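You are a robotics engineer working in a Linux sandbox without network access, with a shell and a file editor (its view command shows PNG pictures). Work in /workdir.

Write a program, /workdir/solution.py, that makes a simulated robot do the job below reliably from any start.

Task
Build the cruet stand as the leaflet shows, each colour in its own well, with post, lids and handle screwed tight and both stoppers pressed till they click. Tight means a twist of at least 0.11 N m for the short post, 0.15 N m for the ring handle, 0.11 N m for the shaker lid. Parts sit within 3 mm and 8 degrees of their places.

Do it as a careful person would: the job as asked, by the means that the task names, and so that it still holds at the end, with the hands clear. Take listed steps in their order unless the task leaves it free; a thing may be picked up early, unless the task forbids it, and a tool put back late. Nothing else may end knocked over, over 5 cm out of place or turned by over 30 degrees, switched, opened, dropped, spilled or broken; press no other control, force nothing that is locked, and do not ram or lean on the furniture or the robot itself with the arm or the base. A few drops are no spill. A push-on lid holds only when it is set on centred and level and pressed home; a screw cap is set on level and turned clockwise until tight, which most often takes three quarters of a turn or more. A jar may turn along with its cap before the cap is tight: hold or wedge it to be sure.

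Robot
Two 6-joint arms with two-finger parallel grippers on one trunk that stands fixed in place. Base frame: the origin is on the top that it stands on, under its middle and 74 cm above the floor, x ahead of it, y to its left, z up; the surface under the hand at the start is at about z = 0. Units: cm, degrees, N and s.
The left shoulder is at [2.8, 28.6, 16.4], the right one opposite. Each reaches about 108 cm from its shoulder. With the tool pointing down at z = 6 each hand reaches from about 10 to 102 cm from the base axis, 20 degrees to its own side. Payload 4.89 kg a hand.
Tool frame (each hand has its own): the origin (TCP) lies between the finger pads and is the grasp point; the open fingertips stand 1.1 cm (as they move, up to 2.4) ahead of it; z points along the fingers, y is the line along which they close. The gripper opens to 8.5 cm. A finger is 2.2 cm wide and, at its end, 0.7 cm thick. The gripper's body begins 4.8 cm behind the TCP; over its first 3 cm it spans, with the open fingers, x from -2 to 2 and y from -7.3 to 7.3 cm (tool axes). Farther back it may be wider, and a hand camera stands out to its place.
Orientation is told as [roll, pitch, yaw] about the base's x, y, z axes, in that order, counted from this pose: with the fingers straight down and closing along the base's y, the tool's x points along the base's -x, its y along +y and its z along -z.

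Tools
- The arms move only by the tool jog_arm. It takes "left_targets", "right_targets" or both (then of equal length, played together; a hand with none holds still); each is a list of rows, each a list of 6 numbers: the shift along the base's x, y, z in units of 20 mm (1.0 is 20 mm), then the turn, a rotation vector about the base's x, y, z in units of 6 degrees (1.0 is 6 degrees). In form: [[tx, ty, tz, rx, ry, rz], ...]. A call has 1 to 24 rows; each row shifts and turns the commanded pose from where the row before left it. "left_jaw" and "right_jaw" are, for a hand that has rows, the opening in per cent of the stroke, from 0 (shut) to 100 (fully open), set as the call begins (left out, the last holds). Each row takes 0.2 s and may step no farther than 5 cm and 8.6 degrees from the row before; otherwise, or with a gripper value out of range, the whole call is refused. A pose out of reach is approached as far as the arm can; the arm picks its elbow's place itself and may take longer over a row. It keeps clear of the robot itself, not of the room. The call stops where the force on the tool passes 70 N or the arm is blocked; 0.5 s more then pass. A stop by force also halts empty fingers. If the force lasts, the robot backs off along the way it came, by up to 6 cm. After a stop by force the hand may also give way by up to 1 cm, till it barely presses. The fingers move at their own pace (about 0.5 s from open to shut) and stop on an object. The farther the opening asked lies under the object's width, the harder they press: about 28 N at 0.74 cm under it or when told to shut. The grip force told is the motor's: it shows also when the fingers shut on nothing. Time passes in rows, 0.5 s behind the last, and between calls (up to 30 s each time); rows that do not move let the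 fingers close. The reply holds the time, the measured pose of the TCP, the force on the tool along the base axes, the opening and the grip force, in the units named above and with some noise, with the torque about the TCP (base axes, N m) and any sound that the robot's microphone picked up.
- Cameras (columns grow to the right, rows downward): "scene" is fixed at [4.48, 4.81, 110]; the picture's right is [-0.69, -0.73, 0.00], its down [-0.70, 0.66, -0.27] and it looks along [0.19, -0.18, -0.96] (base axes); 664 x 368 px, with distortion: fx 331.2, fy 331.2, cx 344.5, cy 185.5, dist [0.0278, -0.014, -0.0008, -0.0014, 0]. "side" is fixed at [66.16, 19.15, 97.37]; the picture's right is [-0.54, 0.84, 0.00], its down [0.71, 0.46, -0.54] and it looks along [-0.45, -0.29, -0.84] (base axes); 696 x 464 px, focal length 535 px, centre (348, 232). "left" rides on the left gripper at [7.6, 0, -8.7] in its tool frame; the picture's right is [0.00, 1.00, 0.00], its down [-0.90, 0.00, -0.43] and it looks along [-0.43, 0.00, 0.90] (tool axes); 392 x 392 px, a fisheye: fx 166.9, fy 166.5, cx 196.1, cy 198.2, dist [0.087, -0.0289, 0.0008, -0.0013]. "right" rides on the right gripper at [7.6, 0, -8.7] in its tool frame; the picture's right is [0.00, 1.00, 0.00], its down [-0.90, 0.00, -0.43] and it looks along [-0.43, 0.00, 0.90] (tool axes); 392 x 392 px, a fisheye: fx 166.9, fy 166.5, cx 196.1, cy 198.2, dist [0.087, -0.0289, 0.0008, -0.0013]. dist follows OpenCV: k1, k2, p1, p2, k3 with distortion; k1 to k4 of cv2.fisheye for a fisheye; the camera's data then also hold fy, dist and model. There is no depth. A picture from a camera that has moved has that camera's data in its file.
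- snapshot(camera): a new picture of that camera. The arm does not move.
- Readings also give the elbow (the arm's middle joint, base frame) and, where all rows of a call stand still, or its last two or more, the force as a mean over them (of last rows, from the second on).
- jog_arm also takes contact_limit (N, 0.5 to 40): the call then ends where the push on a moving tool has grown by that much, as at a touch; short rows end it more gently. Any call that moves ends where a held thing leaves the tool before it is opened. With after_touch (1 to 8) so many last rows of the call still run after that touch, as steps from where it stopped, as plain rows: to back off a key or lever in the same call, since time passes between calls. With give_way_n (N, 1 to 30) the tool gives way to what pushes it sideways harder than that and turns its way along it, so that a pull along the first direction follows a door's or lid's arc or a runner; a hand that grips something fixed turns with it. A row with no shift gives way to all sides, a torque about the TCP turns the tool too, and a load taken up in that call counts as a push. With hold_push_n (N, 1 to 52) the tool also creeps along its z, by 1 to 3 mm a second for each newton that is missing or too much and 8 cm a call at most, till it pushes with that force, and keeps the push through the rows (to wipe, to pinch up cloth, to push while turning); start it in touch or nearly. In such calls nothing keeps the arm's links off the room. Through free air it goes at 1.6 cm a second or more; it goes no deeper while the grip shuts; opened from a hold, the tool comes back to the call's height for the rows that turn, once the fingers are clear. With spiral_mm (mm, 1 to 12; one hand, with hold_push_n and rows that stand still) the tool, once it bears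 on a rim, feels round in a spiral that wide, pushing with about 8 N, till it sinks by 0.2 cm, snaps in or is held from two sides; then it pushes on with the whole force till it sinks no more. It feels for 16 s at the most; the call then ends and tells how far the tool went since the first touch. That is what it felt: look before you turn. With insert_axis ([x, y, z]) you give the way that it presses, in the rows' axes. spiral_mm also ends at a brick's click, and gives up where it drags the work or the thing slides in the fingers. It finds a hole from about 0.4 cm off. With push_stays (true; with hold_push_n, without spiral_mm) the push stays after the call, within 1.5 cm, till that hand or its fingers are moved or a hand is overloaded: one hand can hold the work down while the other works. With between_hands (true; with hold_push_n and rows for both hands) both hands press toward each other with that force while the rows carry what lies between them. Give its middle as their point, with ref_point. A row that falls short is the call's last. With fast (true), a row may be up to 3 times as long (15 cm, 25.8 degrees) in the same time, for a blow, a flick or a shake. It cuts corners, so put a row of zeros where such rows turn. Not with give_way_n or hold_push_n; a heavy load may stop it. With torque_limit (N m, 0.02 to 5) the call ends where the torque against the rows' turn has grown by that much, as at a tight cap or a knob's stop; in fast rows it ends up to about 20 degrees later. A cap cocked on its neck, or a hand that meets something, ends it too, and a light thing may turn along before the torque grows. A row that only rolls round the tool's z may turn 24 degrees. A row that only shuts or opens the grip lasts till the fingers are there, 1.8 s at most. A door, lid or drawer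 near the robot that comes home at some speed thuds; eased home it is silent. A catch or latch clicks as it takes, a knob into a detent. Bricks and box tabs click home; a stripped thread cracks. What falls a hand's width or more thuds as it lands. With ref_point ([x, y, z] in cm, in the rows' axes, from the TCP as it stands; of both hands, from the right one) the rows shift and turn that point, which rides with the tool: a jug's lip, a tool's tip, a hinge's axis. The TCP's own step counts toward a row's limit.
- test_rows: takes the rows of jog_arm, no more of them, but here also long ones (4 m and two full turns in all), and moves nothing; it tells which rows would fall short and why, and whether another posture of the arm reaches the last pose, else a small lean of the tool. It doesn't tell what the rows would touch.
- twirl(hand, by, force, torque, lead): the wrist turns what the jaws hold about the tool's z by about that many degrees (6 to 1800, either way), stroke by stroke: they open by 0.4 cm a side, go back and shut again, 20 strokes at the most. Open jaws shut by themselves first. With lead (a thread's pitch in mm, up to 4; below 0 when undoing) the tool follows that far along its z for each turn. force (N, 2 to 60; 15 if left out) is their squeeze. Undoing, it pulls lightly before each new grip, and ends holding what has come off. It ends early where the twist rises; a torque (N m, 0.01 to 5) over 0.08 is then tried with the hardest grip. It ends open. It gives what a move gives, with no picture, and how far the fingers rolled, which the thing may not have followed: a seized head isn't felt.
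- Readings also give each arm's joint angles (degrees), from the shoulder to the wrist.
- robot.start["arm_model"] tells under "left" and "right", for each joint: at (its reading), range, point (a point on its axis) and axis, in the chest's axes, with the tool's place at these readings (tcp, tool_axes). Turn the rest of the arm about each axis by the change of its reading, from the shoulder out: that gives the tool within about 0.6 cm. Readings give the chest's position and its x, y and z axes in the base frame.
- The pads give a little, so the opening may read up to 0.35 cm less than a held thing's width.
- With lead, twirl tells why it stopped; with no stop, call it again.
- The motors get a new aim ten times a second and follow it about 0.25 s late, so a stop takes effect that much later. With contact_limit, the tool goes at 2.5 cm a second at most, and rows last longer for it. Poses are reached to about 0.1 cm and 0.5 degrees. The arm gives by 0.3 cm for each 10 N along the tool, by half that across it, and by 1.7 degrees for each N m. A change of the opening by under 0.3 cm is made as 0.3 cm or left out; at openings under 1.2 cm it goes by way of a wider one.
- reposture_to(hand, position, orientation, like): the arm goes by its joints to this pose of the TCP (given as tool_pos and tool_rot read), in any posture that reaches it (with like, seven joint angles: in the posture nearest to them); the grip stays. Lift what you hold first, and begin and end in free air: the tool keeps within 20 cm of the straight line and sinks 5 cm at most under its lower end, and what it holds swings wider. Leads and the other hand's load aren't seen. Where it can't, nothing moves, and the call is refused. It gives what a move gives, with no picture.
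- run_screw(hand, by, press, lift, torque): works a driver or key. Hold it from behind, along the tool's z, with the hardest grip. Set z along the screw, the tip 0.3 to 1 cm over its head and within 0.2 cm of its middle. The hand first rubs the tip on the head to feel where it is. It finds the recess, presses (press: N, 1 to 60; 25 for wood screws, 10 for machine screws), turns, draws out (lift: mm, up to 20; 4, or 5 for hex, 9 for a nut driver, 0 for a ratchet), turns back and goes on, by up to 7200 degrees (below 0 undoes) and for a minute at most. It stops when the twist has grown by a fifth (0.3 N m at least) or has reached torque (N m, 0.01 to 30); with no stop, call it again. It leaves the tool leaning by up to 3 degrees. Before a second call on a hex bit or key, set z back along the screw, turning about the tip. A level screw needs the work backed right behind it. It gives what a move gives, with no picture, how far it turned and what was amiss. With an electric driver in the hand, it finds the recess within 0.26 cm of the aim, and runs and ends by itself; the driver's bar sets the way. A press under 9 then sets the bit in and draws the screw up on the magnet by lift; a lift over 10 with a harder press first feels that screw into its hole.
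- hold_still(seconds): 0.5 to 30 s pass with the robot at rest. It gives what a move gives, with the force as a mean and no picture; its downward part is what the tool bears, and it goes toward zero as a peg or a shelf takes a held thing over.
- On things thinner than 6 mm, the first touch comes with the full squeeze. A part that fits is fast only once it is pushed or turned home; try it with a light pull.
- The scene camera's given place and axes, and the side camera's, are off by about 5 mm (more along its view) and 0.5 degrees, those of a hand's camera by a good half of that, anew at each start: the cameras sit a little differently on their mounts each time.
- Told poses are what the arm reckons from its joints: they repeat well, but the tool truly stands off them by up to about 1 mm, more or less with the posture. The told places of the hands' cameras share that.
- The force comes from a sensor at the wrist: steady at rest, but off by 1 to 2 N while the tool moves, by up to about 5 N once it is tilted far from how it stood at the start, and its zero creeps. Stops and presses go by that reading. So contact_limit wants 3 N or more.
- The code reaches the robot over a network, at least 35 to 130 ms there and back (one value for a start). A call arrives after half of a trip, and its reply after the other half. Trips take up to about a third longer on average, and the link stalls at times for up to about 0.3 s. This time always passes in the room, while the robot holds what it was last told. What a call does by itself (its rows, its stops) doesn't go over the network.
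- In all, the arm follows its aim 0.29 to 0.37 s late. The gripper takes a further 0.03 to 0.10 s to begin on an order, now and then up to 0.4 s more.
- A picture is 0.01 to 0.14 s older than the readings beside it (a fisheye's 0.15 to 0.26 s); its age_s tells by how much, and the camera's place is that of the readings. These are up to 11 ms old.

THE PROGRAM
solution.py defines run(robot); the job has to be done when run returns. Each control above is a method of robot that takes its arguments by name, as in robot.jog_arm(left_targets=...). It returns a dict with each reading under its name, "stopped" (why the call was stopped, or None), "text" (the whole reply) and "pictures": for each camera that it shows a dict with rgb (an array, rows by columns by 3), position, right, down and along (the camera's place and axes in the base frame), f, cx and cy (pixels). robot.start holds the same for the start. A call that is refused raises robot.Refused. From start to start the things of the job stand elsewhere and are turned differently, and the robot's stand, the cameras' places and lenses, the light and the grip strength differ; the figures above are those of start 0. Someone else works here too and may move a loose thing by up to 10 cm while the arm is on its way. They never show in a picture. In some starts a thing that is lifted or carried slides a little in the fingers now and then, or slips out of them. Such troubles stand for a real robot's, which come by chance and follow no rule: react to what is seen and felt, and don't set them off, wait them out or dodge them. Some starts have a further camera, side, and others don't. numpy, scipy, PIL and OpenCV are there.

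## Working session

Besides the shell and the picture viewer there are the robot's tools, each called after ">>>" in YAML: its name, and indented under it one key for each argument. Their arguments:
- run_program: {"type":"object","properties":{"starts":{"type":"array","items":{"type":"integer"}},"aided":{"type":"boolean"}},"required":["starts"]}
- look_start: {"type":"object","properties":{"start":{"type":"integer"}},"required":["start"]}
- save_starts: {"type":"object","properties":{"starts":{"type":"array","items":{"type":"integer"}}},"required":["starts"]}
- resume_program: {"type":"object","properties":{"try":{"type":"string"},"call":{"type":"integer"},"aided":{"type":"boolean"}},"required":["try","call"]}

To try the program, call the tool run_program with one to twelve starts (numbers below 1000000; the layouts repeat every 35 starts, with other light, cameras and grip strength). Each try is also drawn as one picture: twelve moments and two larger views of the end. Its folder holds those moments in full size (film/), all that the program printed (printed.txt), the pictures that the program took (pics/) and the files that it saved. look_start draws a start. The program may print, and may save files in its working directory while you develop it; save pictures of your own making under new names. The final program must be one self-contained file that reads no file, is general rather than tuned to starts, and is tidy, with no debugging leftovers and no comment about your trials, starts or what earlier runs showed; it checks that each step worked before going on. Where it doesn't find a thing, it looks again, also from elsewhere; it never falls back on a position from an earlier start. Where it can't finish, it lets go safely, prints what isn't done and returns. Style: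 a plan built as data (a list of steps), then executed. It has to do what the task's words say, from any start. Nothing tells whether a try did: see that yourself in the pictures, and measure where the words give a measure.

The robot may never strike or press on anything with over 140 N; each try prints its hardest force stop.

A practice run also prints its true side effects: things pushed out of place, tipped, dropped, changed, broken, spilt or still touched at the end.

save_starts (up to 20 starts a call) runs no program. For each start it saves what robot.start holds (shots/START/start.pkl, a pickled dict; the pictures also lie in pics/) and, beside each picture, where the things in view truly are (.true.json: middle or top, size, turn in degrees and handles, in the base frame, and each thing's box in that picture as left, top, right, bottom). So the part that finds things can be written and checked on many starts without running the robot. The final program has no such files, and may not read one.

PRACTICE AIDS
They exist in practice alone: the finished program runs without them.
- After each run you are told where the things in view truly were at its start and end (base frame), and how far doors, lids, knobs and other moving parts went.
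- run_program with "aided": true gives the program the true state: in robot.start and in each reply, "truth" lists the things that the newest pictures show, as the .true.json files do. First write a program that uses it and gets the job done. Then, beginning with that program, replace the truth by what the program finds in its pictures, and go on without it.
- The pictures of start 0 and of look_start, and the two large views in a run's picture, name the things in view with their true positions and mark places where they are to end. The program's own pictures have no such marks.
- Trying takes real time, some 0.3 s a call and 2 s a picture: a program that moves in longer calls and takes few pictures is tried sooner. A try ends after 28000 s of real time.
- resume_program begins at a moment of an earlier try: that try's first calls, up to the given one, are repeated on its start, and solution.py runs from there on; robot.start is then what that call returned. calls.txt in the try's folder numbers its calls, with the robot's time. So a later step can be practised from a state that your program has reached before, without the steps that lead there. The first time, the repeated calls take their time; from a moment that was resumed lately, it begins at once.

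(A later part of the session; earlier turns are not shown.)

```bash
cd /workdir; wc -l src/*.py; cat dev/build.sh; cat tmp/cfg.json
```

```text
   10 src/00_head.py
  148 src/10_geometry.py
  110 src/20_robot.py
  173 src/30_parts.py
  241 src/40_vision.py
   96 src/45_edges.py
  266 src/50_arm.py
   93 src/60_cell.py
  247 src/70_eyes.py
  224 src/80_skills.py
  277 src/85_fitting.py
   54 src/90_plan.py
 1939 total
#!/bin/bash
# build.sh [extra files]: concatenates src/ (and dev extras) into solution.py and tmp/sol.py
cd /workdir
python3 - "$@" <<'P'
import glob,sys
parts=[open(f).read().strip('\n') for f in sorted(glob.glob('src/*.py'))+sys.argv[1:]]
t='\n\n\n'.join(parts)+'\n'
open('solution.py','w').write(t); open('tmp/sol.py','w').write(t)
P
{"watch": 0}
```

```bash
cd /workdir; cat src/00_head.py src/10_geometry.py src/20_robot.py src/30_parts.py
```

```text
"""Builds the cruet stand: finds the parts with the hand cameras, then works through PLAN."""

import itertools
from contextlib import suppress
from dataclasses import dataclass, replace

import cv2
import numpy as np
from scipy import ndimage, optimize
from scipy.spatial.transform import Rotation
# ----------------------------------------------------------------------------- geometry

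UP = np.array([0.0, 0.0, 1.0])
DOWN = np.diag([-1.0, 1.0, -1.0])
YAWS = np.arange(0.0, 360, 15)


def heading(deg):
    """Level unit vector(s) at an angle from the base's x."""
    a = np.radians(deg)
    return np.stack([np.cos(a), np.sin(a), np.zeros_like(a)], -1)


def bearing(v):
    return float(np.degrees(np.arctan2(v[1], v[0])))


def wrap(deg, period=360.0):
    return (deg + period / 2) % period - period / 2


def turn(axis, deg):
    return Rotation.from_rotvec(np.asarray(axis, float) * deg, degrees=True).as_matrix()


def tool_axes(yaw, tilt=0.0):
    """Tool axes with the wrist leaning by `tilt` toward `yaw`; the camera is on the far side."""
    return turn(UP, yaw) @ turn([0, 1, 0], tilt) @ DOWN


def at_height(p, z):
    return np.array([p[0], p[1], z], float)


def ramp(x, low, high):
    return np.clip((x - low) / (high - low), 0, 1)


def unit(v):
    return v / np.linalg.norm(v, axis=-1, keepdims=True)


class Pose:
    """A place and three axes (the columns of R)."""

    def __init__(self, p, R=None):
        self.p = np.array(p, float)
        self.R = np.eye(3) if R is None else np.array(R, float)

    def __matmul__(self, other):
        return Pose(self.p + self.R @ other.p, self.R @ other.R)

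    def __call__(self, points):
        return np.asarray(points, float) @ self.R.T + self.p

    def inverse(self):
        return Pose(-self.R.T @ self.p, self.R.T)

    def shifted(self, d):
        return Pose(self.p + d, self.R)

    def turned(self, axis, deg, about=None):
        T, c = turn(axis, deg), self.p if about is None else about
        return Pose(c + T @ (self.p - c), T @ self.R)

    def step_to(self, other):
        """Shift (cm) and rotation vector (degrees) that lead to the other pose."""
        return other.p - self.p, Rotation.from_matrix(other.R @ self.R.T).as_rotvec(degrees=True)

    def distance(self, other):
        """A measure in cm in which six degrees count as one."""
        return np.linalg.norm(self.p - other.p) + 6.75 * np.linalg.norm(self.R - other.R)

    def line_to(self, other, cm, deg):
        d, w = self.step_to(other)
        n = max(1, int(np.ceil(max(np.linalg.norm(d) / cm, np.linalg.norm(w) / deg))))
        return [Pose(self.p + d * k / n, turn(w, k / n) @ self.R) for k in range(1, n + 1)]

    @property
    def yaw(self):
        return bearing(self.R[:, 0])


class Solid:
    """A box (three half sizes) or a cylinder along z (radius, half length)."""

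    def __init__(self, pose, half, colour='grey'):
        self.pose, self.half, self.colour = pose, np.array(half, float), colour

    def moved(self, pose):
        return Solid(pose @ self.pose, self.half, self.colour)

    @property
    def area(self):
        """Of its largest outline."""
        return 4 * np.prod(np.sort(self.half)[-2:])

    def skin(self, margin):
        """Points on the edges of the solid, grown by a margin."""
        half = self.half + margin
        if len(half) == 2:
            points = heading(np.arange(0.0, 360, 22.5))[:, None] * half[0] + np.linspace(-UP, UP, 2 + int(half[1] / 4)) * half[1]
        else:
            points = np.array(list(itertools.product((-1, -0.5, 0, 0.5, 1), repeat=3))) * half
        return self.pose(points.reshape(-1, 3))

    def distance(self, points):
        q = np.abs((points - self.pose.p) @ self.pose.R)
        if len(self.half) == 2:
            q = np.stack([np.hypot(q[..., 0], q[..., 1]), q[..., 2]], -1)
        q = q - self.half
        return np.linalg.norm(np.maximum(q, 0), axis=-1) + np.minimum(q.max(-1), 0)


def rod(a, b, radius, colour='grey'):
    a, b = np.array(a, float), np.array(b, float)
    z = unit(b - a)
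    x = unit(np.cross([0.6, 0.8, 0.01], z))
    return Solid(Pose((a + b) / 2, np.stack([x, np.cross(z, x), z], 1)), [radius, np.linalg.norm(b - a) / 2], colour)


def box(x, y, z, colour='grey'):
    spans = np.array([x, y, z], float)
    return Solid(Pose(spans.mean(1)), np.ptp(spans, axis=1) / 2, colour)


def beads(a, b, radius, n):
    """n balls (x, y, z, radius) from a to b; a and b may be arrays of points."""
    t = np.linspace(0, 1, n)[:, None]
    p = np.asarray(a, float)[..., None, :] * (1 - t) + np.asarray(b, float)[..., None, :] * t
    return np.concatenate([p, np.full(p.shape[:-1] + (1,), radius)], -1)


def carried(balls, p, R):
    """Balls given in a frame, as they stand for each of many poses of that frame."""
    centres = np.einsum('nij,kj->nki', R, balls[:, :3]) + p[:, None]
    return np.concatenate([centres, np.broadcast_to(balls[:, 3:], centres.shape[:2] + (1,))], -1)


def clearance(balls, solids):
    """The least gap between the balls (poses x balls x 4) and the solids, for each pose."""
    gap = np.full(len(balls), 10.0)
    centres, radii = balls[..., :3], balls[..., 3]
    low, high = centres.min((0, 1)), centres.max((0, 1))
    for solid in solids:
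        if np.linalg.norm(solid.pose.p - np.clip(solid.pose.p, low, high)) < np.linalg.norm(solid.half) + radii.max() + 5:
            gap = np.minimum(gap, (solid.distance(centres) - radii).min(1))
    return gap
# ----------------------------------------------------------------------------- the robot's shape

STROKE = 8.53
CAMERA = np.array([7.6, 0.0, -8.7])
TRUNK = [rod([0, 0, 0], [0, 0, 10], 5.4), box([-11, 7.5], [-3.2, 3.2], [8, 13]), rod([0, 0, 11], [-20, 0, 100], 2.8)]


def fingertip(opening):
    """How far the fingertips stand ahead of the TCP."""
    return float(np.interp(opening, [0, 1.72, 3.44, 5.12, 6.84, STROKE], [2.39, 2.43, 2.34, 2.05, 1.67, 1.07]))


def finger_balls(opening):
    tip, pad, balls = fingertip(opening), opening / 2, []
    for s in (-1, 1):
        for x in (-0.78, 0, 0.78):
            balls.append(beads([x, s * (pad + 0.37), tip - 0.35], [x, s * (pad + 0.45), tip - 1.6], 0.38, 3))
        for x in (-0.6, 0.6):
            balls.append(beads([x, s * (pad + 0.6), tip - 2.3], [x, s * (pad + 0.8), tip - 3.4], 0.6, 2))
        balls.append(beads([0, s * (pad + 0.7), tip - 1.1], [0, s * (pad + 1.0), tip - 3.2], 0.6, 3))
    return np.concatenate(balls)


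def palm_balls(opening):
    """The fingers' links, the gripper's body and the camera."""
    tip, pad, balls = fingertip(opening), opening / 2, []
    knuckle = np.interp(opening, [0, STROKE / 2, STROKE], [-6.3, -7.3, -8.7])
    for s in (-1, 1):
        joint = [0, s * (pad + 2.5), tip - 5.1]
        balls.append(beads([0, s * (pad + 1.5), tip - 4.5], joint, 1.1, 2))
        balls.append(beads(joint, [0, s * 5.9, knuckle], 1.15, 4)[1:])
        for x in (-1.2, 1.2):
            balls.append(beads([x, s * (pad + 0.8), tip - 4.3], [x, s * 1.3, -7.0], 0.85, 4))
    balls.append(beads([0, 0, -8.8], [0, 0, -14.0], 4.2, 3))
    balls.append(beads([4.0, 0, -13.0], [6.5, 0, -11.5], 1.6, 2))
    balls.append(beads([8.0, -0.8, -9.9], [8.0, 0.8, -9.9], 2.4, 2))
    return np.concatenate(balls)


class Kinematics:
    """One arm with the elbow up. The left arm is worked out as the mirror image of a right one."""

    def __init__(self, model, chest):
        point, axis = np.array(model['point']), np.array(model['axis'])
        self.mirror = np.array([1.0, -np.sign(point[0, 1]), 1.0])
        self.base = point[0] + chest

        def across(i, j):
            return np.linalg.norm(np.cross(point[j] - point[i], axis[1]))

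        self.upper, self.fore = across(1, 3), across(3, 4)
        self.side = abs((point[5] - point[0]) @ axis[1])
        self.link = abs((point[6] - point[5]) @ axis[5])
        self.length = abs((np.array(model['tcp']) - point[5]) @ axis[6])
        self.low, self.high = np.delete(np.array(model['range']), 2, axis=0).T

    @staticmethod
    def _plane(psi):
        zero = np.zeros_like(psi)
        return np.stack([np.cos(psi), np.sin(psi), zero], -1), np.stack([-np.sin(psi), np.cos(psi), zero], -1)

    def joints(self, p, R):
        """Joint angles (degrees) for many poses; NaN where a pose is out of reach."""
        x, z = R[:, :, 0] * self.mirror, R[:, :, 2] * self.mirror
        wrist = (p - self.base) * self.mirror - self.length * z
        with np.errstate(invalid='ignore'):
            psi = np.arctan2(wrist[:, 1], wrist[:, 0]) - np.arcsin(self.side / np.hypot(wrist[:, 0], wrist[:, 1]))
            out, lateral = self._plane(psi)
            slope = np.arctan2((z * out).sum(1), z[:, 2]) % (2 * np.pi) - np.pi / 2
            r = (wrist * out).sum(1) - self.link * np.sin(slope)
            h = wrist[:, 2] - self.link * np.cos(slope)
            elbow = np.arccos((r * r + h * h - self.upper ** 2 - self.fore ** 2) / (2 * self.upper * self.fore))
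        lift = np.arctan2(r, h) - np.arctan2(self.fore * np.sin(elbow), self.upper + self.fore * np.cos(elbow))
        back = -(np.sin(slope)[:, None] * out + np.cos(slope)[:, None] * UP)
        roll = np.arctan2((np.cross(back, x) * z).sum(1), (back * x).sum(1))
        swing = np.arccos(np.clip((z * lateral).sum(1), -1, 1))
        return np.degrees(np.stack([psi, lift, elbow, lift + elbow + np.pi / 2 - slope, swing, roll], 1))

    def chain(self, q):
        """Tool places, tool axes and the links' balls for many sets of joint angles."""
        psi, lift, elbow, bend, swing, roll = np.radians(q).T
        out, lateral = self._plane(psi)

        def along(angle):
            return np.sin(angle)[:, None] * out + np.cos(angle)[:, None] * UP

        slope = lift + elbow + np.pi / 2 - bend
        d = along(slope)
        z = np.cos(swing)[:, None] * lateral + np.sin(swing)[:, None] * along(slope + np.pi / 2)
        x = -np.cos(roll)[:, None] * d - np.sin(roll)[:, None] * np.cross(z, d)
        e = self.upper * along(lift)
        w1 = e + self.fore * along(lift + elbow)
        w2 = w1 + self.side * lateral
        w3 = w2 + self.link * d
        balls = np.concatenate([
            beads(5 * lateral, 15.5 * lateral, 6.1, 4),
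            beads(13.8 * lateral + 0.15 * e, 13.8 * lateral + 0.85 * e, 5.4, 7),
            beads(e + 15 * lateral, e, 6.4, 4),
            beads(e + 0.15 * (w1 - e), w1, 4.6, 8),
            beads(w1 - 2 * lateral, w2, 4.4, 5),
            beads(w2 - 2.5 * d, w3, 4.4, 4),
            beads(w3 - 2.5 * z, w3 + 8 * z, 4.4, 4)], 1)
        balls[..., :3] = balls[..., :3] * self.mirror + self.base
        x, z = x * self.mirror, z * self.mirror
        return w3 * self.mirror + self.base + self.length * z, np.stack([x, np.cross(z, x), z], 2), balls

    def slack(self, q):
        """Degrees left to the nearest end of a joint's range, or to the wrist's dead point."""
        room = np.minimum(q - self.low, self.high - q).min(1)
        return np.nan_to_num(np.minimum(room, np.minimum(q[:, 4], 180 - q[:, 4]) - 15), nan=-99.0)
# ----------------------------------------------------------------------------- the parts

def drum(radius, low, high, colour='grey'):
    return Solid(Pose([0, 0, (low + high) / 2]), [radius, (high - low) / 2], colour)


def slab(length, width, low, high, colour='grey'):
    return box([-length / 2, length / 2], [-width / 2, width / 2], [low, high], colour)


@dataclass
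class Grip:
    pose: Pose              # of the tool, in the part's frame
    width: float
    play: float = 1.3       # how much wider the fingers come down
    cost: float = 0.0
    erects: bool = True     # the part can be stood upright in this grip

    @property
    def opening(self):
        return self.width + self.play


@dataclass
class Kind:
    """A part's shape in its own frame: z up as it is fitted, the origin under its middle."""
    solids: list
    width: float = 0.0      # between the pads, gripped from above
    tips: float = 0.0       # where the fingertips are then
    top: float = 0.0        # the upper end of what the pads may take in a slanted grip
    rolls: bool = False     # it is round and may lie on its side
    stands: bool = True     # it can stand upright on the table
    shifts: tuple = (-1, 1, 1.65)    # how far along the lying part the fingers may move to find room
    more_grips: tuple = ()
    holes: tuple = ()
    look: tuple = ()        # what is compared with the pictures, if not the solids

    @property
    def height(self):
        return max(s.skin(0)[:, 2].max() for s in self.solids)

    @property
    def axis_height(self):
        """Of the part lying on its side."""
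        return max(self.width / 2, 0.5)

    def top_grip(self, yaw):
        return Pose(UP * (self.tips + fingertip(self.width)), tool_axes(yaw))

    def slanted_grip(self, yaw, slant, depth, flip):
        """The tool leans toward `yaw` by `slant`; a corner of the pads passes the axis by `depth`."""
        R = tool_axes(yaw + 180, -slant) if flip else tool_axes(yaw, slant)
        sin, cos = np.sin(np.radians(slant)), np.cos(np.radians(slant))
        z = max(self.top - depth * max(cos, 0) / sin, 0.3 + 2.2 * sin)
        tip = UP * (z - 1.1 * sin) - heading(yaw) * (depth - 1.1 * abs(cos))
        return Pose(tip - R[:, 2] * fingertip(self.width), R)

    def end_grip(self, lean, side):
        """Of the lying part, by its two ends."""
        R = turn(UP, lean) @ np.array([[side, 0, 0], [0, 0, -1], [0, side, 0]])
        sin, cos, above = abs(np.sin(np.radians(lean))), np.cos(np.radians(lean)), min(self.axis_height - 0.25, 1.0)
        inset = min(above / (sin + cos), 1.1) if lean else 1.1
        tip = UP * self.height / 2 + R[:, 2] * (above - inset * sin) / cos - R[:, 0] * np.sign(R[1, 0]) * (inset - 1.1)
        return Pose(tip - R[:, 2] * fingertip(self.height), R)

    def grips(self, upright):
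        """Every way to take the part just to move it."""
        found, flips = [], (False, True)
        if upright:
            found += [Grip(self.top_grip(yaw), self.width) for yaw in YAWS]
            found += [Grip(self.slanted_grip(yaw, slant, 1.3, flip), self.width, cost=0.008 * slant)
                      for yaw in YAWS for slant in (25, 45, 60) for flip in flips]
        else:
            depth = min(self.axis_height - 0.25, 1.3)
            for shift, slant, flip in itertools.product([0, *self.shifts], (30, 45, 60, 70, 90, 115, 135), flips):
                erects = self.stands and slant <= 70 and not shift
                cost = 0.008 * abs(slant - (50 if erects else 90)) + 0.4 * min(abs(shift), 1.65)
                pose = self.slanted_grip(90, slant, depth, flip).shifted(UP * shift)
                found.append(Grip(pose, self.width, cost=cost, erects=erects))
            for shift, lean, side in itertools.product((0, -0.5, 0.5, -0.95, 0.95), (0, 25, -25, 45, -45), (1, -1)):
                if self.height < STROKE - 1.2 and not (shift and lean):
                    cost = 0.4 + 0.008 * abs(lean) + 0.8 * abs(shift)
                    found.append(Grip(self.end_grip(lean, side).shifted([shift, 0, 0]), self.height, cost=cost, erects=False))
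            found += self.more_grips
        return found + [replace(grip, play=0.7, cost=grip.cost + 0.7) for grip in found]


def ring_pinch(angle):
    """Of the lying handle, with one finger inside the ring and one outside."""
    ring = Pose(UP * RING_HEIGHT, turn([0, 1, 0], angle))
    tool = Pose([0, fingertip(1.15) - 0.3, RING_RADIUS - 0.23], [[1, 0, 0], [0, 0, -1], [0, 1, 0]])
    return [Grip(ring @ tool.turned([0, 1, 0], flip), 1.15, cost=1.0, erects=False) for flip in (0, 180)]


def shaker(colour):
    return Kind([drum(1.7, 0, 6.0, colour), drum(1.3, 6.0, 7.0, colour)], 3.4, 4.5, 5.4, True)


def cruet(colour):
    return Kind([drum(2.5, 0, 7.6, colour), drum(1.9, 7.6, 9.0, colour), drum(1.25, 9.0, 11.8, colour)],
                5.0, 5.6, 6.8, True)


# Where the leaflet puts each vessel, in the frame of the foot: x, y and the radius of the plate's hole.
WELLS = {'cup': (0.0, 4.1, 1.48), 'pepper': (3.18, -3.58, 1.78), 'salt': (-3.18, -3.58, 1.78),
         'vinegar': (5.28, 2.2, 2.58), 'oil': (-5.28, 2.2, 2.58)}
FOOT_TOP, WELL_FLOOR, PLATE_SEAT, PLATE_TOP, STUD_TOP = 2.0, 1.2, 4.6, 4.9, 7.4
LENGTH, WIDTH, CORNER = 17.6, 12.4, 1.0
RING_HEIGHT, RING_RADIUS = 12.0, 1.9
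RING = [[RING_RADIUS * np.sin(a), 0, RING_HEIGHT + RING_RADIUS * np.cos(a)] for a in np.linspace(0, 2 * np.pi, 11)]

LEAFLET = Kind([Solid(Pose([7.7, 0, 12.9], turn([0, 1, 0], 30)), [0.6, 22.0, 15.6]),
                box([4, 21], [-22, 22], [0, 6]), box([12, 21], [-22, 22], [0, 20])],
               look=(box([0, 5], [-21, 21], [0, 0.1], 'white'), box([-2.5, 0], [-24, 24], [0, 0.1], 'mat'),
                     box([0, 3], [21.5, 24], [0, 0.1], 'mat'), box([0, 3], [-24, -21.5], [0, 0.1], 'mat')))
FOOT = Kind([slab(LENGTH, WIDTH, 0, FOOT_TOP, 'wood'), drum(0.3, FOOT_TOP, 3.2)])
BLOCK = Kind([slab(16.0, 5.6, 0, 2.4, 'wood')], tips=0.8)
PLATE = Kind([slab(LENGTH, WIDTH, 0, 0.3), drum(1.0, 0.3, 1.8)], 2.0, 0.55, 1.8, holes=tuple(WELLS.values()))
POST = Kind([drum(0.9, 0, 2.6), drum(0.3, 2.6, 5.4)], 1.75, 0.6, 2.55, True)
CUP = Kind([drum(1.4, 0, 6.2, 'blue')], 2.8, 4.4, 5.2, True)
LID = Kind([drum(1.64, 0, 1.7)], 3.28, 0.3, 1.3)
STOPPER = Kind([drum(0.68, 0, 1.3, 'wood'), drum(1.25, 1.3, 3.3, 'white')], 2.5, 1.55, 3.2, True)
HANDLE = Kind([drum(0.65, 0, 2.2), drum(0.38, 2.2, RING_HEIGHT - RING_RADIUS)]
              + [rod(a, b, 0.34) for a, b in zip(RING, RING[1:])], 0.68, 10.1, 7.0, True, False, (-2.2, 2.4),
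              tuple(grip for angle in range(-90, 91, 45) for grip in ring_pinch(angle)))

# Large things come first: they are looked for in this order.
KINDS = {'leaflet': LEAFLET, 'foot': FOOT, 'block': BLOCK, 'plate': PLATE, 'vinegar': cruet('red'),
         'oil': cruet('yellow'), 'cup': CUP, 'pepper': shaker('black'), 'salt': shaker('white'), 'handle': HANDLE,
         'lid 1': LID, 'lid 2': LID, 'stopper 1': STOPPER, 'stopper 2': STOPPER, 'post': POST}


def on_side(place, yaw):
    """The pose of a part that lies with its top toward `yaw`, its own y pointing up."""
    z = heading(yaw)
    return Pose(place, np.stack([np.cross(UP, z), UP, z], 1))


class Thing:
    def __init__(self, name):
        self.name, self.kind = name, KINDS[name]
        self.pose = None        # in the base frame; None while it is unknown or in a hand
        self.last = None        # where it was when it went missing
        self.fitted = False     # it is part of the stand

    @property
    def upright(self):
        return self.pose.R[2, 2] > 0.7

    @property
    def middle(self):
        return self.pose(UP * self.kind.height / 2)

    @property
    def top(self):
        return max(s.skin(0)[:, 2].max() for s in self.solids())

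    def solids(self):
        return [] if self.pose is None else [s.moved(self.pose) for s in self.kind.solids]

    def balls(self, pose=Pose([0, 0, 0])):
        """Balls that cover the part in a pose."""
        balls = []
        for s in self.kind.solids:
            if len(s.half) == 2:
                r, h = s.half
                reach = max(h - r / 2, 0)
                balls.append(beads(s.pose(-UP * reach), s.pose(UP * reach), r * 1.1, 1 + int(2 * reach / max(r, 1))))
            else:
                for y in (-1, 0, 1):
                    balls.append(beads(s.pose(s.half * [-1, y, 0]), s.pose(s.half * [1, y, 0]), 1.0, 7))
        balls = np.concatenate(balls)
        return np.c_[pose(balls[:, :3]), balls[:, 3]]
```

```bash
cd /workdir; cat src/40_vision.py src/45_edges.py
```

```text
# ----------------------------------------------------------------------------- reading the pictures

def blur(image, sigma):
    return cv2.GaussianBlur(image, (0, 0), sigma).reshape(image.shape)


def against_mat(rgb):
    """Log red/green, log blue/green and log brightness of each pixel, less those of the green mat round it."""
    light = np.log(rgb.astype(np.float32) + 10)
    tint = np.dstack([blur(light[..., c] - light[..., 1], 0.6) for c in (0, 2)] + [light[..., 1]])
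    green = (tint[..., 0] < -0.03) & (tint[..., 0] + tint[..., 1] < -0.14) & (tint[..., 1] > -0.5) & (tint[..., 2] > 4)
    mat = whole = np.median(tint[green], 0) if green.sum() > 500 else np.float32([-0.13, -0.22, 5.1])
    for tolerance in (0.12, 0.07):
        off = tint - mat
        bare = ((np.hypot(off[..., 0], off[..., 1]) < tolerance) & (np.abs(off[..., 2]) < 0.55)).astype(np.float32)[..., None]
        mat = (blur(tint * bare, 9) + 0.02 * whole) / (blur(bare, 9) + 0.02)
    return tint - mat


def colour_maps(tint):
    """For each colour of the parts: 1 where a pixel has it, 0 on the mat, about a half on anything else."""
    red, blue, light = np.moveaxis(tint, 2, 0)
    hue, strength = np.degrees(np.arctan2(blue, red)), np.hypot(red, blue)
    foreign = np.clip(ramp(strength, 0.02, 0.14) + ramp(light, 0.15, 0.5) + ramp(-light, 0.3, 0.8), 0, 1)
    coloured, dark = ramp(strength, 0.04, 0.08), ramp(-light, 0.15, 0.5)
    grey = np.maximum(ramp(hue, 0, 25) * ramp(-hue, -88, -70) * ramp(-strength, -0.45, -0.33), 1 - coloured)
    warm = ramp(-hue, -25, -5) * ramp(hue, -58, -45) * coloured
    deep = warm * ramp(red - 0.4 * light, 0.38, 0.55)
    shares = {'grey': grey, 'white': grey * (1 - dark), 'wood': warm * (1 - 0.5 * deep), 'red': deep,
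              'yellow': ramp(-hue, 42, 55) * coloured, 'blue': ramp(hue, 62, 76) * coloured}
    maps = {name: foreign * (0.5 + 0.5 * share) for name, share in shares.items()}
    thin_and_dark = ramp(np.minimum(-light, blur(light, 2.0) - light), 0.08, 0.25)      # steel that mirrors the mat
    maps['grey'] = np.maximum(maps['grey'], thin_and_dark * ramp(-strength, -0.3, -0.2))
    return {**maps, 'black': np.maximum(0.5 * foreign, dark * ramp(-strength, -0.35, -0.25)), 'mat': 1 - foreign}


class View:
    """One picture of a hand's fisheye camera."""

    def __init__(self, picture, mount, balls, solids):
        """`mount` corrects the camera's told place; the balls and solids (the robot) block the sight."""
        self.told = Pose(picture['position'], np.stack([picture[k] for k in ('right', 'down', 'along')], 1))
        self.camera = self.told @ mount
        self.focus, self.centre = np.array([picture['f'], picture['fy']]), np.array([picture['cx'], picture['cy']])
        self.lens = np.r_[picture['dist'][::-1], 1]
        self.tint = against_mat(picture['rgb'])
        self.maps = colour_maps(self.tint)
        self.shape = self.tint.shape[:2]
        self.shadows = {}

        offset = (np.indices(self.shape)[::-1].transpose(1, 2, 0) - self.centre) / self.focus
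        radius, angles = np.linalg.norm(offset, axis=2) + 1e-9, np.linspace(0, 1.3, 200)
        angle = np.interp(radius, angles * np.polyval(self.lens, angles ** 2), angles)
        self.rays = np.dstack([offset * (np.sin(angle) / radius)[..., None], np.cos(angle)]) @ self.camera.R.T
        robot = self.behind_balls(balls) | self.behind(solids, 0.8)
        robot |= ndimage.binary_dilation(ndimage.binary_dilation(robot, iterations=6, mask=self.tint[..., 2] < -0.6))
        self.free = ndimage.binary_opening((radius * self.focus[0] < self.shape[0] / 2 - 8) & ~robot, iterations=3)

    def pixels(self, points, camera=None):
        camera = camera or self.camera
        local = (points - camera.p) @ camera.R
        across = np.hypot(local[..., 0], local[..., 1]) + 1e-9
        angle = np.minimum(np.arctan2(across, local[..., 2]), 1.5)
        return local[..., :2] * (angle * np.polyval(self.lens, angle ** 2) / across)[..., None] * self.focus + self.centre

    def sample(self, image, points):
        """The image at a two-dimensional array of points in the room."""
        return cv2.remap(image.astype(np.float32), self.pixels(points).astype(np.float32), None, cv2.INTER_LINEAR)

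    def worth(self, points):
        """The weight of this view at these points: high from near by and from straight above."""
        offset = self.camera.p - points
        return (40 * offset[..., 2] / (offset ** 2).sum(-1)) ** 2

    def behind_balls(self, balls):
        offset = balls[:, :3] - self.camera.p
        reach = (offset ** 2).sum(1) - balls[:, 3] ** 2
        offset = offset[reach > 0] / np.sqrt(reach[reach > 0])[:, None]
        hit = (self.rays[::2, ::2].astype(np.float32) @ offset.T.astype(np.float32)).max(2) > 1
        return cv2.dilate(cv2.resize(hit.astype(np.uint8), self.shape[::-1], interpolation=cv2.INTER_NEAREST), np.ones((5, 5))) > 0

    def behind(self, solids, margin):
        mask = np.zeros(self.shape, np.uint8)
        for solid in solids:
            points = solid.skin(margin)
            points = points[unit(points - self.camera.p) @ self.camera.R[:, 2] > 0.1]
            if len(points) > 2:
                cv2.fillConvexPoly(mask, cv2.convexHull(np.round(self.pixels(points) * 8).astype(np.int32)), 1, shift=3)
        return mask > 0

    def clear_of(self, things):
        """The pixels that show neither the robot nor any of these things."""
        clear = self.free.copy()
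        for thing in things:
            if thing.pose is not None:
                if thing.pose not in self.shadows:
                    self.shadows[thing.pose] = self.behind(thing.solids(), 0.01 * np.linalg.norm(thing.pose.p - self.camera.p))
                clear &= ~self.shadows[thing.pose]
        return clear

    def keep_to(self, outline):
        """Gives up the pixels that look past the table's convex outline."""
        ground = self.camera.p[:2] + self.rays[..., :2] * (self.camera.p[2] / np.maximum(-self.rays[..., 2:], 0.01))
        self.free &= inside(outline, ground) > 0.7


def inside(outline, points):
    """How deep the points lie within a convex outline that runs counter-clockwise."""
    sides = unit(np.roll(outline, -1, 0) - outline)
    normals = np.stack([-sides[:, 1], sides[:, 0]], 1)
    return (points[..., :2] @ normals.T - (outline * normals).sum(1)).min(-1)


def circle(x, y, radius, z, step=15.0):
    return heading(np.arange(0.0, 360, step)) * radius + [x, y, z]


def plane(centre, radius, step, z):
    """A square of points, with x along the columns and y along the rows."""
    ticks = np.arange(-int(radius / step), int(radius / step) + 1) * step
    x, y = np.meshgrid(centre[0] + ticks, centre[1] + ticks)
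    return np.dstack([x, y, np.full_like(x, z)])


def fuse(views, masks, colour, points):
    """How well each point is seen at all (0 to 1), and that times the mean of a colour's map over the views."""
    total = np.zeros(points.shape[:2] + (2,), np.float32)
    for view, mask in zip(views, masks):
        total += view.sample(np.dstack([mask, view.maps[colour] * mask]), points) * view.worth(points)[..., None]
    return np.moveaxis(total / (total[..., :1] + 0.08), 2, 0)


def table_outline(views):
    points = plane([35, 0], 90, 1.0, 0)
    seen, mat = fuse(views, [v.free for v in views], 'mat', points)
    bare = ndimage.binary_opening((mat > 0.7 * seen) & (seen > 0.25), iterations=2)
    labels, _ = ndimage.label(ndimage.binary_dilation(bare, iterations=2))
    sizes = np.bincount(labels[bare], minlength=1)
    hull = cv2.convexHull(points[bare & (sizes[labels] > 0.1 * sizes.max())][:, :2].astype(np.float32), clockwise=False)
    return cv2.approxPolyDP(hull, 0.5, True)[:, 0].astype(float)


class Figure:
    """A part resting in one way, to be matched against views by its silhouette."""

    def __init__(self, kind, rest):
        solids = sorted((s.moved(rest) for s in kind.look or kind.solids), key=lambda s: round(s.pose.p[2], 1))
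        skin = np.concatenate([s.skin(0) for s in solids])
        lying = abs(rest.R[2, 2]) < 0.7
        self.middle = (skin.min(0) + skin.max(0)) / 2 if lying else at_height(rest.p, solids[0].pose.p[2])
        self.rest = rest.shifted(-self.middle)
        self.patches = [(s.colour, s.skin(0) - self.middle) for s in solids]
        self.patches += [('mat', self.rest(circle(x, y, r, 0.2))) for x, y, r in kind.holes]
        self.colours = sorted({s.colour for s in solids})
        self.radius = np.linalg.norm((skin - self.middle)[:, :2], axis=1).max()
        self.round = kind.width > 0 and not (lying or kind.holes)

    def silhouettes(self, eye, yaws, step):
        """Yaws x rows x columns x colours: the part as an eye sees it on the level of its middle."""
        turns, outlines = Rotation.from_euler('z', np.c_[yaws], degrees=True).as_matrix(), []
        for _, points in self.patches:
            points = points @ turns.transpose(0, 2, 1)
            outlines.append((eye + (points - eye) * eye[2] / np.maximum(eye[2] - points[..., 2:], eye[2] / 3))[..., :2] / step)
        softness = 0.003 * np.linalg.norm(eye) / step + 0.4
        pad = int(max(np.abs(o).max() for o in outlines) + 2 * softness + 1)
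        side = 2 * pad + 1
        drawn, labels = np.zeros((len(yaws), 4 * side, 4 * side), np.uint8), {c: k + 1 for k, c in enumerate(self.colours)}
        for (colour, _), outline in zip(self.patches, outlines):
            for image, corners in zip(drawn, np.round(((outline + pad) * 4 + 1.5) * 16).astype(np.int32)):
                cv2.fillConvexPoly(image, cv2.convexHull(corners), labels.get(colour, 0), shift=4)
        strips = [cv2.resize(np.float32(np.concatenate(drawn) == k), None, fx=0.25, fy=0.25, interpolation=cv2.INTER_AREA)
                  for k in labels.values()]
        return blur(np.dstack(strips), softness).reshape(len(yaws), side, side, -1)

    def gains(self, view, mask, centre, reach, step, yaws):
        """Over rows, columns and yaws: the gain in this view, the most it could be, and that if nothing were hidden."""
        drawn = self.silhouettes(view.camera.p - centre, yaws, step)
        side, square = drawn.shape[1], drawn.sum(3) ** 2
        layers = np.dstack([mask] + [view.maps[colour] * mask for colour in self.colours])
        layers = view.sample(layers, plane(centre, (int(reach / step) + side / 2) * step, step, centre[2]))
        windows = np.lib.stride_tricks.sliding_window_view(layers, (side, side), (0, 1))
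        most = np.tensordot(windows[:, :, 0], square, ((2, 3), (1, 2)))
        found = np.tensordot(windows[:, :, 1:], drawn, ((2, 3, 4), (3, 1, 2)))
        return np.array([2 * found - most, most, 0 * most + square.sum((1, 2))]) * step ** 2


class Match:
    """A guess at a part's pose that is narrowed down, level by level.

    gain: the area of the right colour that the part explains, less the mat that it would cover;
    quality: the gain as a share of the most it could be; seen: the share of the part that was in sight.
    """

    def __init__(self, figure, centre, reach, yaw=0.0, swing=180.0):
        self.figure, self.centre, self.reach, self.yaw, self.swing = figure, at_height(centre, figure.middle[2]), reach, yaw, swing
        self.step = max(figure.radius / 16, 0.3)
        self.gain = self.quality = self.seen = 0.0

    @property
    def pose(self):
        return Pose(self.centre, turn(UP, self.yaw)) @ self.figure.rest

    def narrow(self, views, masks):
        figure, step = self.figure, self.step
        near = plane(self.centre, figure.radius, figure.radius / 3, self.centre[2])
        worth = np.array([v.worth(self.centre) * v.sample(v.free, near).mean() for v in views]) + 1e-6
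        best = np.argsort(-worth)[:6]
        pitch = min(np.degrees(1.5 * step / figure.radius), 15)
        yaws = [0.0] if figure.round else self.yaw + np.arange(-int(self.swing / pitch), int(self.swing / pitch) + 1) * pitch
        gain, most, whole = sum(figure.gains(views[i], masks[i], self.centre, self.reach, step, yaws) * worth[i] for i in best)
        row, column, k = top = np.unravel_index(gain.argmax(), gain.shape)
        self.centre = self.centre + np.array([column - len(gain) // 2, row - len(gain) // 2, 0]) * step
        self.yaw, self.reach, self.swing, self.step = yaws[k], 2.1 * step, 1.6 * pitch, step / 2
        self.gain = gain[top] / (worth[best].sum() + 0.05)
        self.quality, self.seen = gain[top] / max(most[top], 1e-3), most[top] / whole[top]


def best_match(views, masks, matches):
    for _ in range(3):
        for match in matches:
            match.narrow(views, masks)
        matches.sort(key=lambda m: -m.gain)
        matches = [m for m in matches if m.gain >= matches[0].gain - 0.3 * abs(matches[0].gain)]
    return matches[0] if matches else None


def resting_ways(kind):
    return [Pose([0, 0, 0])] * kind.stands + [on_side(UP * kind.axis_height, 0)] * kind.rolls


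def guesses(views, masks, kind, centre, reach):
    """Matches that start from the strongest blobs of the part's colour."""
    main = max(kind.look or kind.solids, key=lambda s: s.area)
    size = min(np.sqrt(main.area) / 2, 5.0)
    points = plane(centre, reach, 0.5, min(main.pose.p[2], 2.0))
    colour = blur(fuse(views, masks, main.colour, points)[1], 1.4 * size)
    peaks = (colour == ndimage.maximum_filter(colour, int(4 * size) + 3)) & (colour > max(0.1, 0.25 * colour.max()))
    places = points[peaks][np.argsort(-colour[peaks])][:3 if size > 2 else 8]
    figures = [Figure(kind, rest) for rest in resting_ways(kind)]
    swing, share = (35, 1.0) if kind is LEAFLET else (180, 1.0 if kind is HANDLE else 0.4)
    return [Match(figure, place, share * figure.radius + 1, 0, swing) for place in places for figure in figures]
# ----------------------------------------------------------------------------- measuring the foot and the plate

def nudged(pose, change):
    """The pose after a small shift (cm) and turn (degrees) in its own frame."""
    return pose @ Pose(change[:3], Rotation.from_rotvec(change[3:6], degrees=True).as_matrix())


@dataclass
class Fit:
    pose: Pose
    mount: Pose
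    in_sight: float     # edge points that nothing hides, in each view
    close: float        # those of them that the picture shows where the model has them
    play: float         # how far the pose is left open (cm)

    @property
    def agrees(self):
        return self.close > max(12, 0.55 * self.in_sight)


class Rim:
    """The upper edges of the foot or the plate, and the channel of the tint in which they stand out."""

    def __init__(self, kind, channel):
        self.channel, self.height = channel, 2 * kind.solids[0].half[2]
        inner = np.array([LENGTH / 2 - CORNER, WIDTH / 2 - CORNER, 0])
        points, normals = [], []
        for angle in range(0, 360, 90):
            out, along = heading(angle), heading(angle + 90)
            for t in np.linspace(-1, 1, 24):
                points.append(inner * (out + along * t) + out * CORNER)
                normals.append(out)
        for x, y, r in kind.holes:
            ring = circle(0, 0, 1, 0, 360 / round(9 * r))
            points += list(ring * r + [x, y, 0])
            normals += list(-ring)
        self.points, self.normals = np.array(points) + UP * self.height, np.array(normals)

    def sightings(self, view, mask, camera, pose, reach):
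        """Edge points of the model, their normals, and the rays (camera frame) on which the picture shows them;
        and how many points it could have shown."""
        facing = ((pose.inverse()(camera.p) - self.points) * self.normals).sum(1) > 0
        points, step = self.points - np.outer(facing, UP) * self.height, 0.04
        offsets = np.arange(-reach - 0.2, reach + 0.21, step)
        lines = view.camera(camera.inverse()(pose(points[:, None] + self.normals[:, None] * offsets[:, None])))
        drop = -ndimage.gaussian_filter1d(view.sample(view.tint[..., self.channel], lines), 3, axis=1, order=1) / step
        k, rows = drop[:, 4:-4].argmax(1) + 4, np.arange(len(points))
        before, peak, after = drop[rows, k - 1], drop[rows, k], drop[rows, k + 1]
        clear = view.sample(mask, lines).min(1) > 0.99
        good = clear & (peak > 0.12) & (peak >= np.maximum(before, after))
        shift = offsets[k] + step * (after - before) / (4 * peak - 2 * before - 2 * after + 1e-9)
        rays = camera.inverse()(pose(points + self.normals * shift[:, None]))
        return points[good], self.normals[good], rays[good], clear.sum()

    def fit(self, views, masks, pose, slack=(1, 1, 0, 0, 0, 6), mount=None, reach=0.9):
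        """Fits the pose, within its slack, and if a mount is given that too."""
        spread = np.r_[slack, 0.1, np.array([0.3, 0.3, 0.3, 0.3, 0.3, 0.3]) * (mount is not None)]

        def placed(x):
            x = x * spread
            cameras = [view.camera if mount is None else view.told @ nudged(mount, x[7:]) for view in views]
            return nudged(pose, x), cameras, x[6]

        def misfit(x):
            at, cameras, fringe = placed(x)
            gaps = []
            for camera, (points, normals, rays, _) in zip(cameras, seen):
                eye = at.inverse() @ camera
                rays = rays @ eye.R.T
                hits = eye.p + rays * ((points[:, 2] - eye.p[2]) / rays[:, 2])[:, None]
                gaps.append((((hits - points) * normals).sum(1) - fringe) / (0.003 * np.linalg.norm(eye.p) + 0.03))
            return np.concatenate(gaps + [x])

        x = np.zeros(13)
        for span in (reach, 0.45, 0.25):
            at, cameras, _ = placed(x)
            seen = [self.sightings(view, mask, camera, at, span) for view, mask, camera in zip(views, masks, cameras)]
            best = optimize.least_squares(misfit, x, loss='cauchy', f_scale=span * 3, max_nfev=30)
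            x = best.x
        close = (np.abs(best.fun[:-13]) < 1).sum() / len(views)
        play = spread[0] * np.sqrt(np.linalg.eigvalsh(np.linalg.inv(best.jac.T @ best.jac + 0.01 * np.eye(13))[:2, :2])[-1])
        return Fit(placed(x)[0], mount and nudged(mount, (x * spread)[7:]), np.mean([s[3] for s in seen]), close, play)


FOOT_RIM, PLATE_RIM = Rim(FOOT, 0), Rim(PLATE, 1)


def well_contrast(views, masks, pose):
    """How much darker the wells' rims are than the wood round them, if the foot lies like this."""
    found = []
    for view, mask in zip(views, masks):
        for x, y, r in WELLS.values():
            rings = pose(np.array([circle(x, y, r + d, FOOT_TOP) for d in (0.35, 0.05, -0.05, -0.15, -0.25)]))
            light = view.sample(view.tint[..., 2], rings)
            found += list(np.minimum(light[0] - light[1:].min(0), 0.3)[view.sample(mask, rings).min(0) > 0.99])
    return np.mean(found or [0])
```

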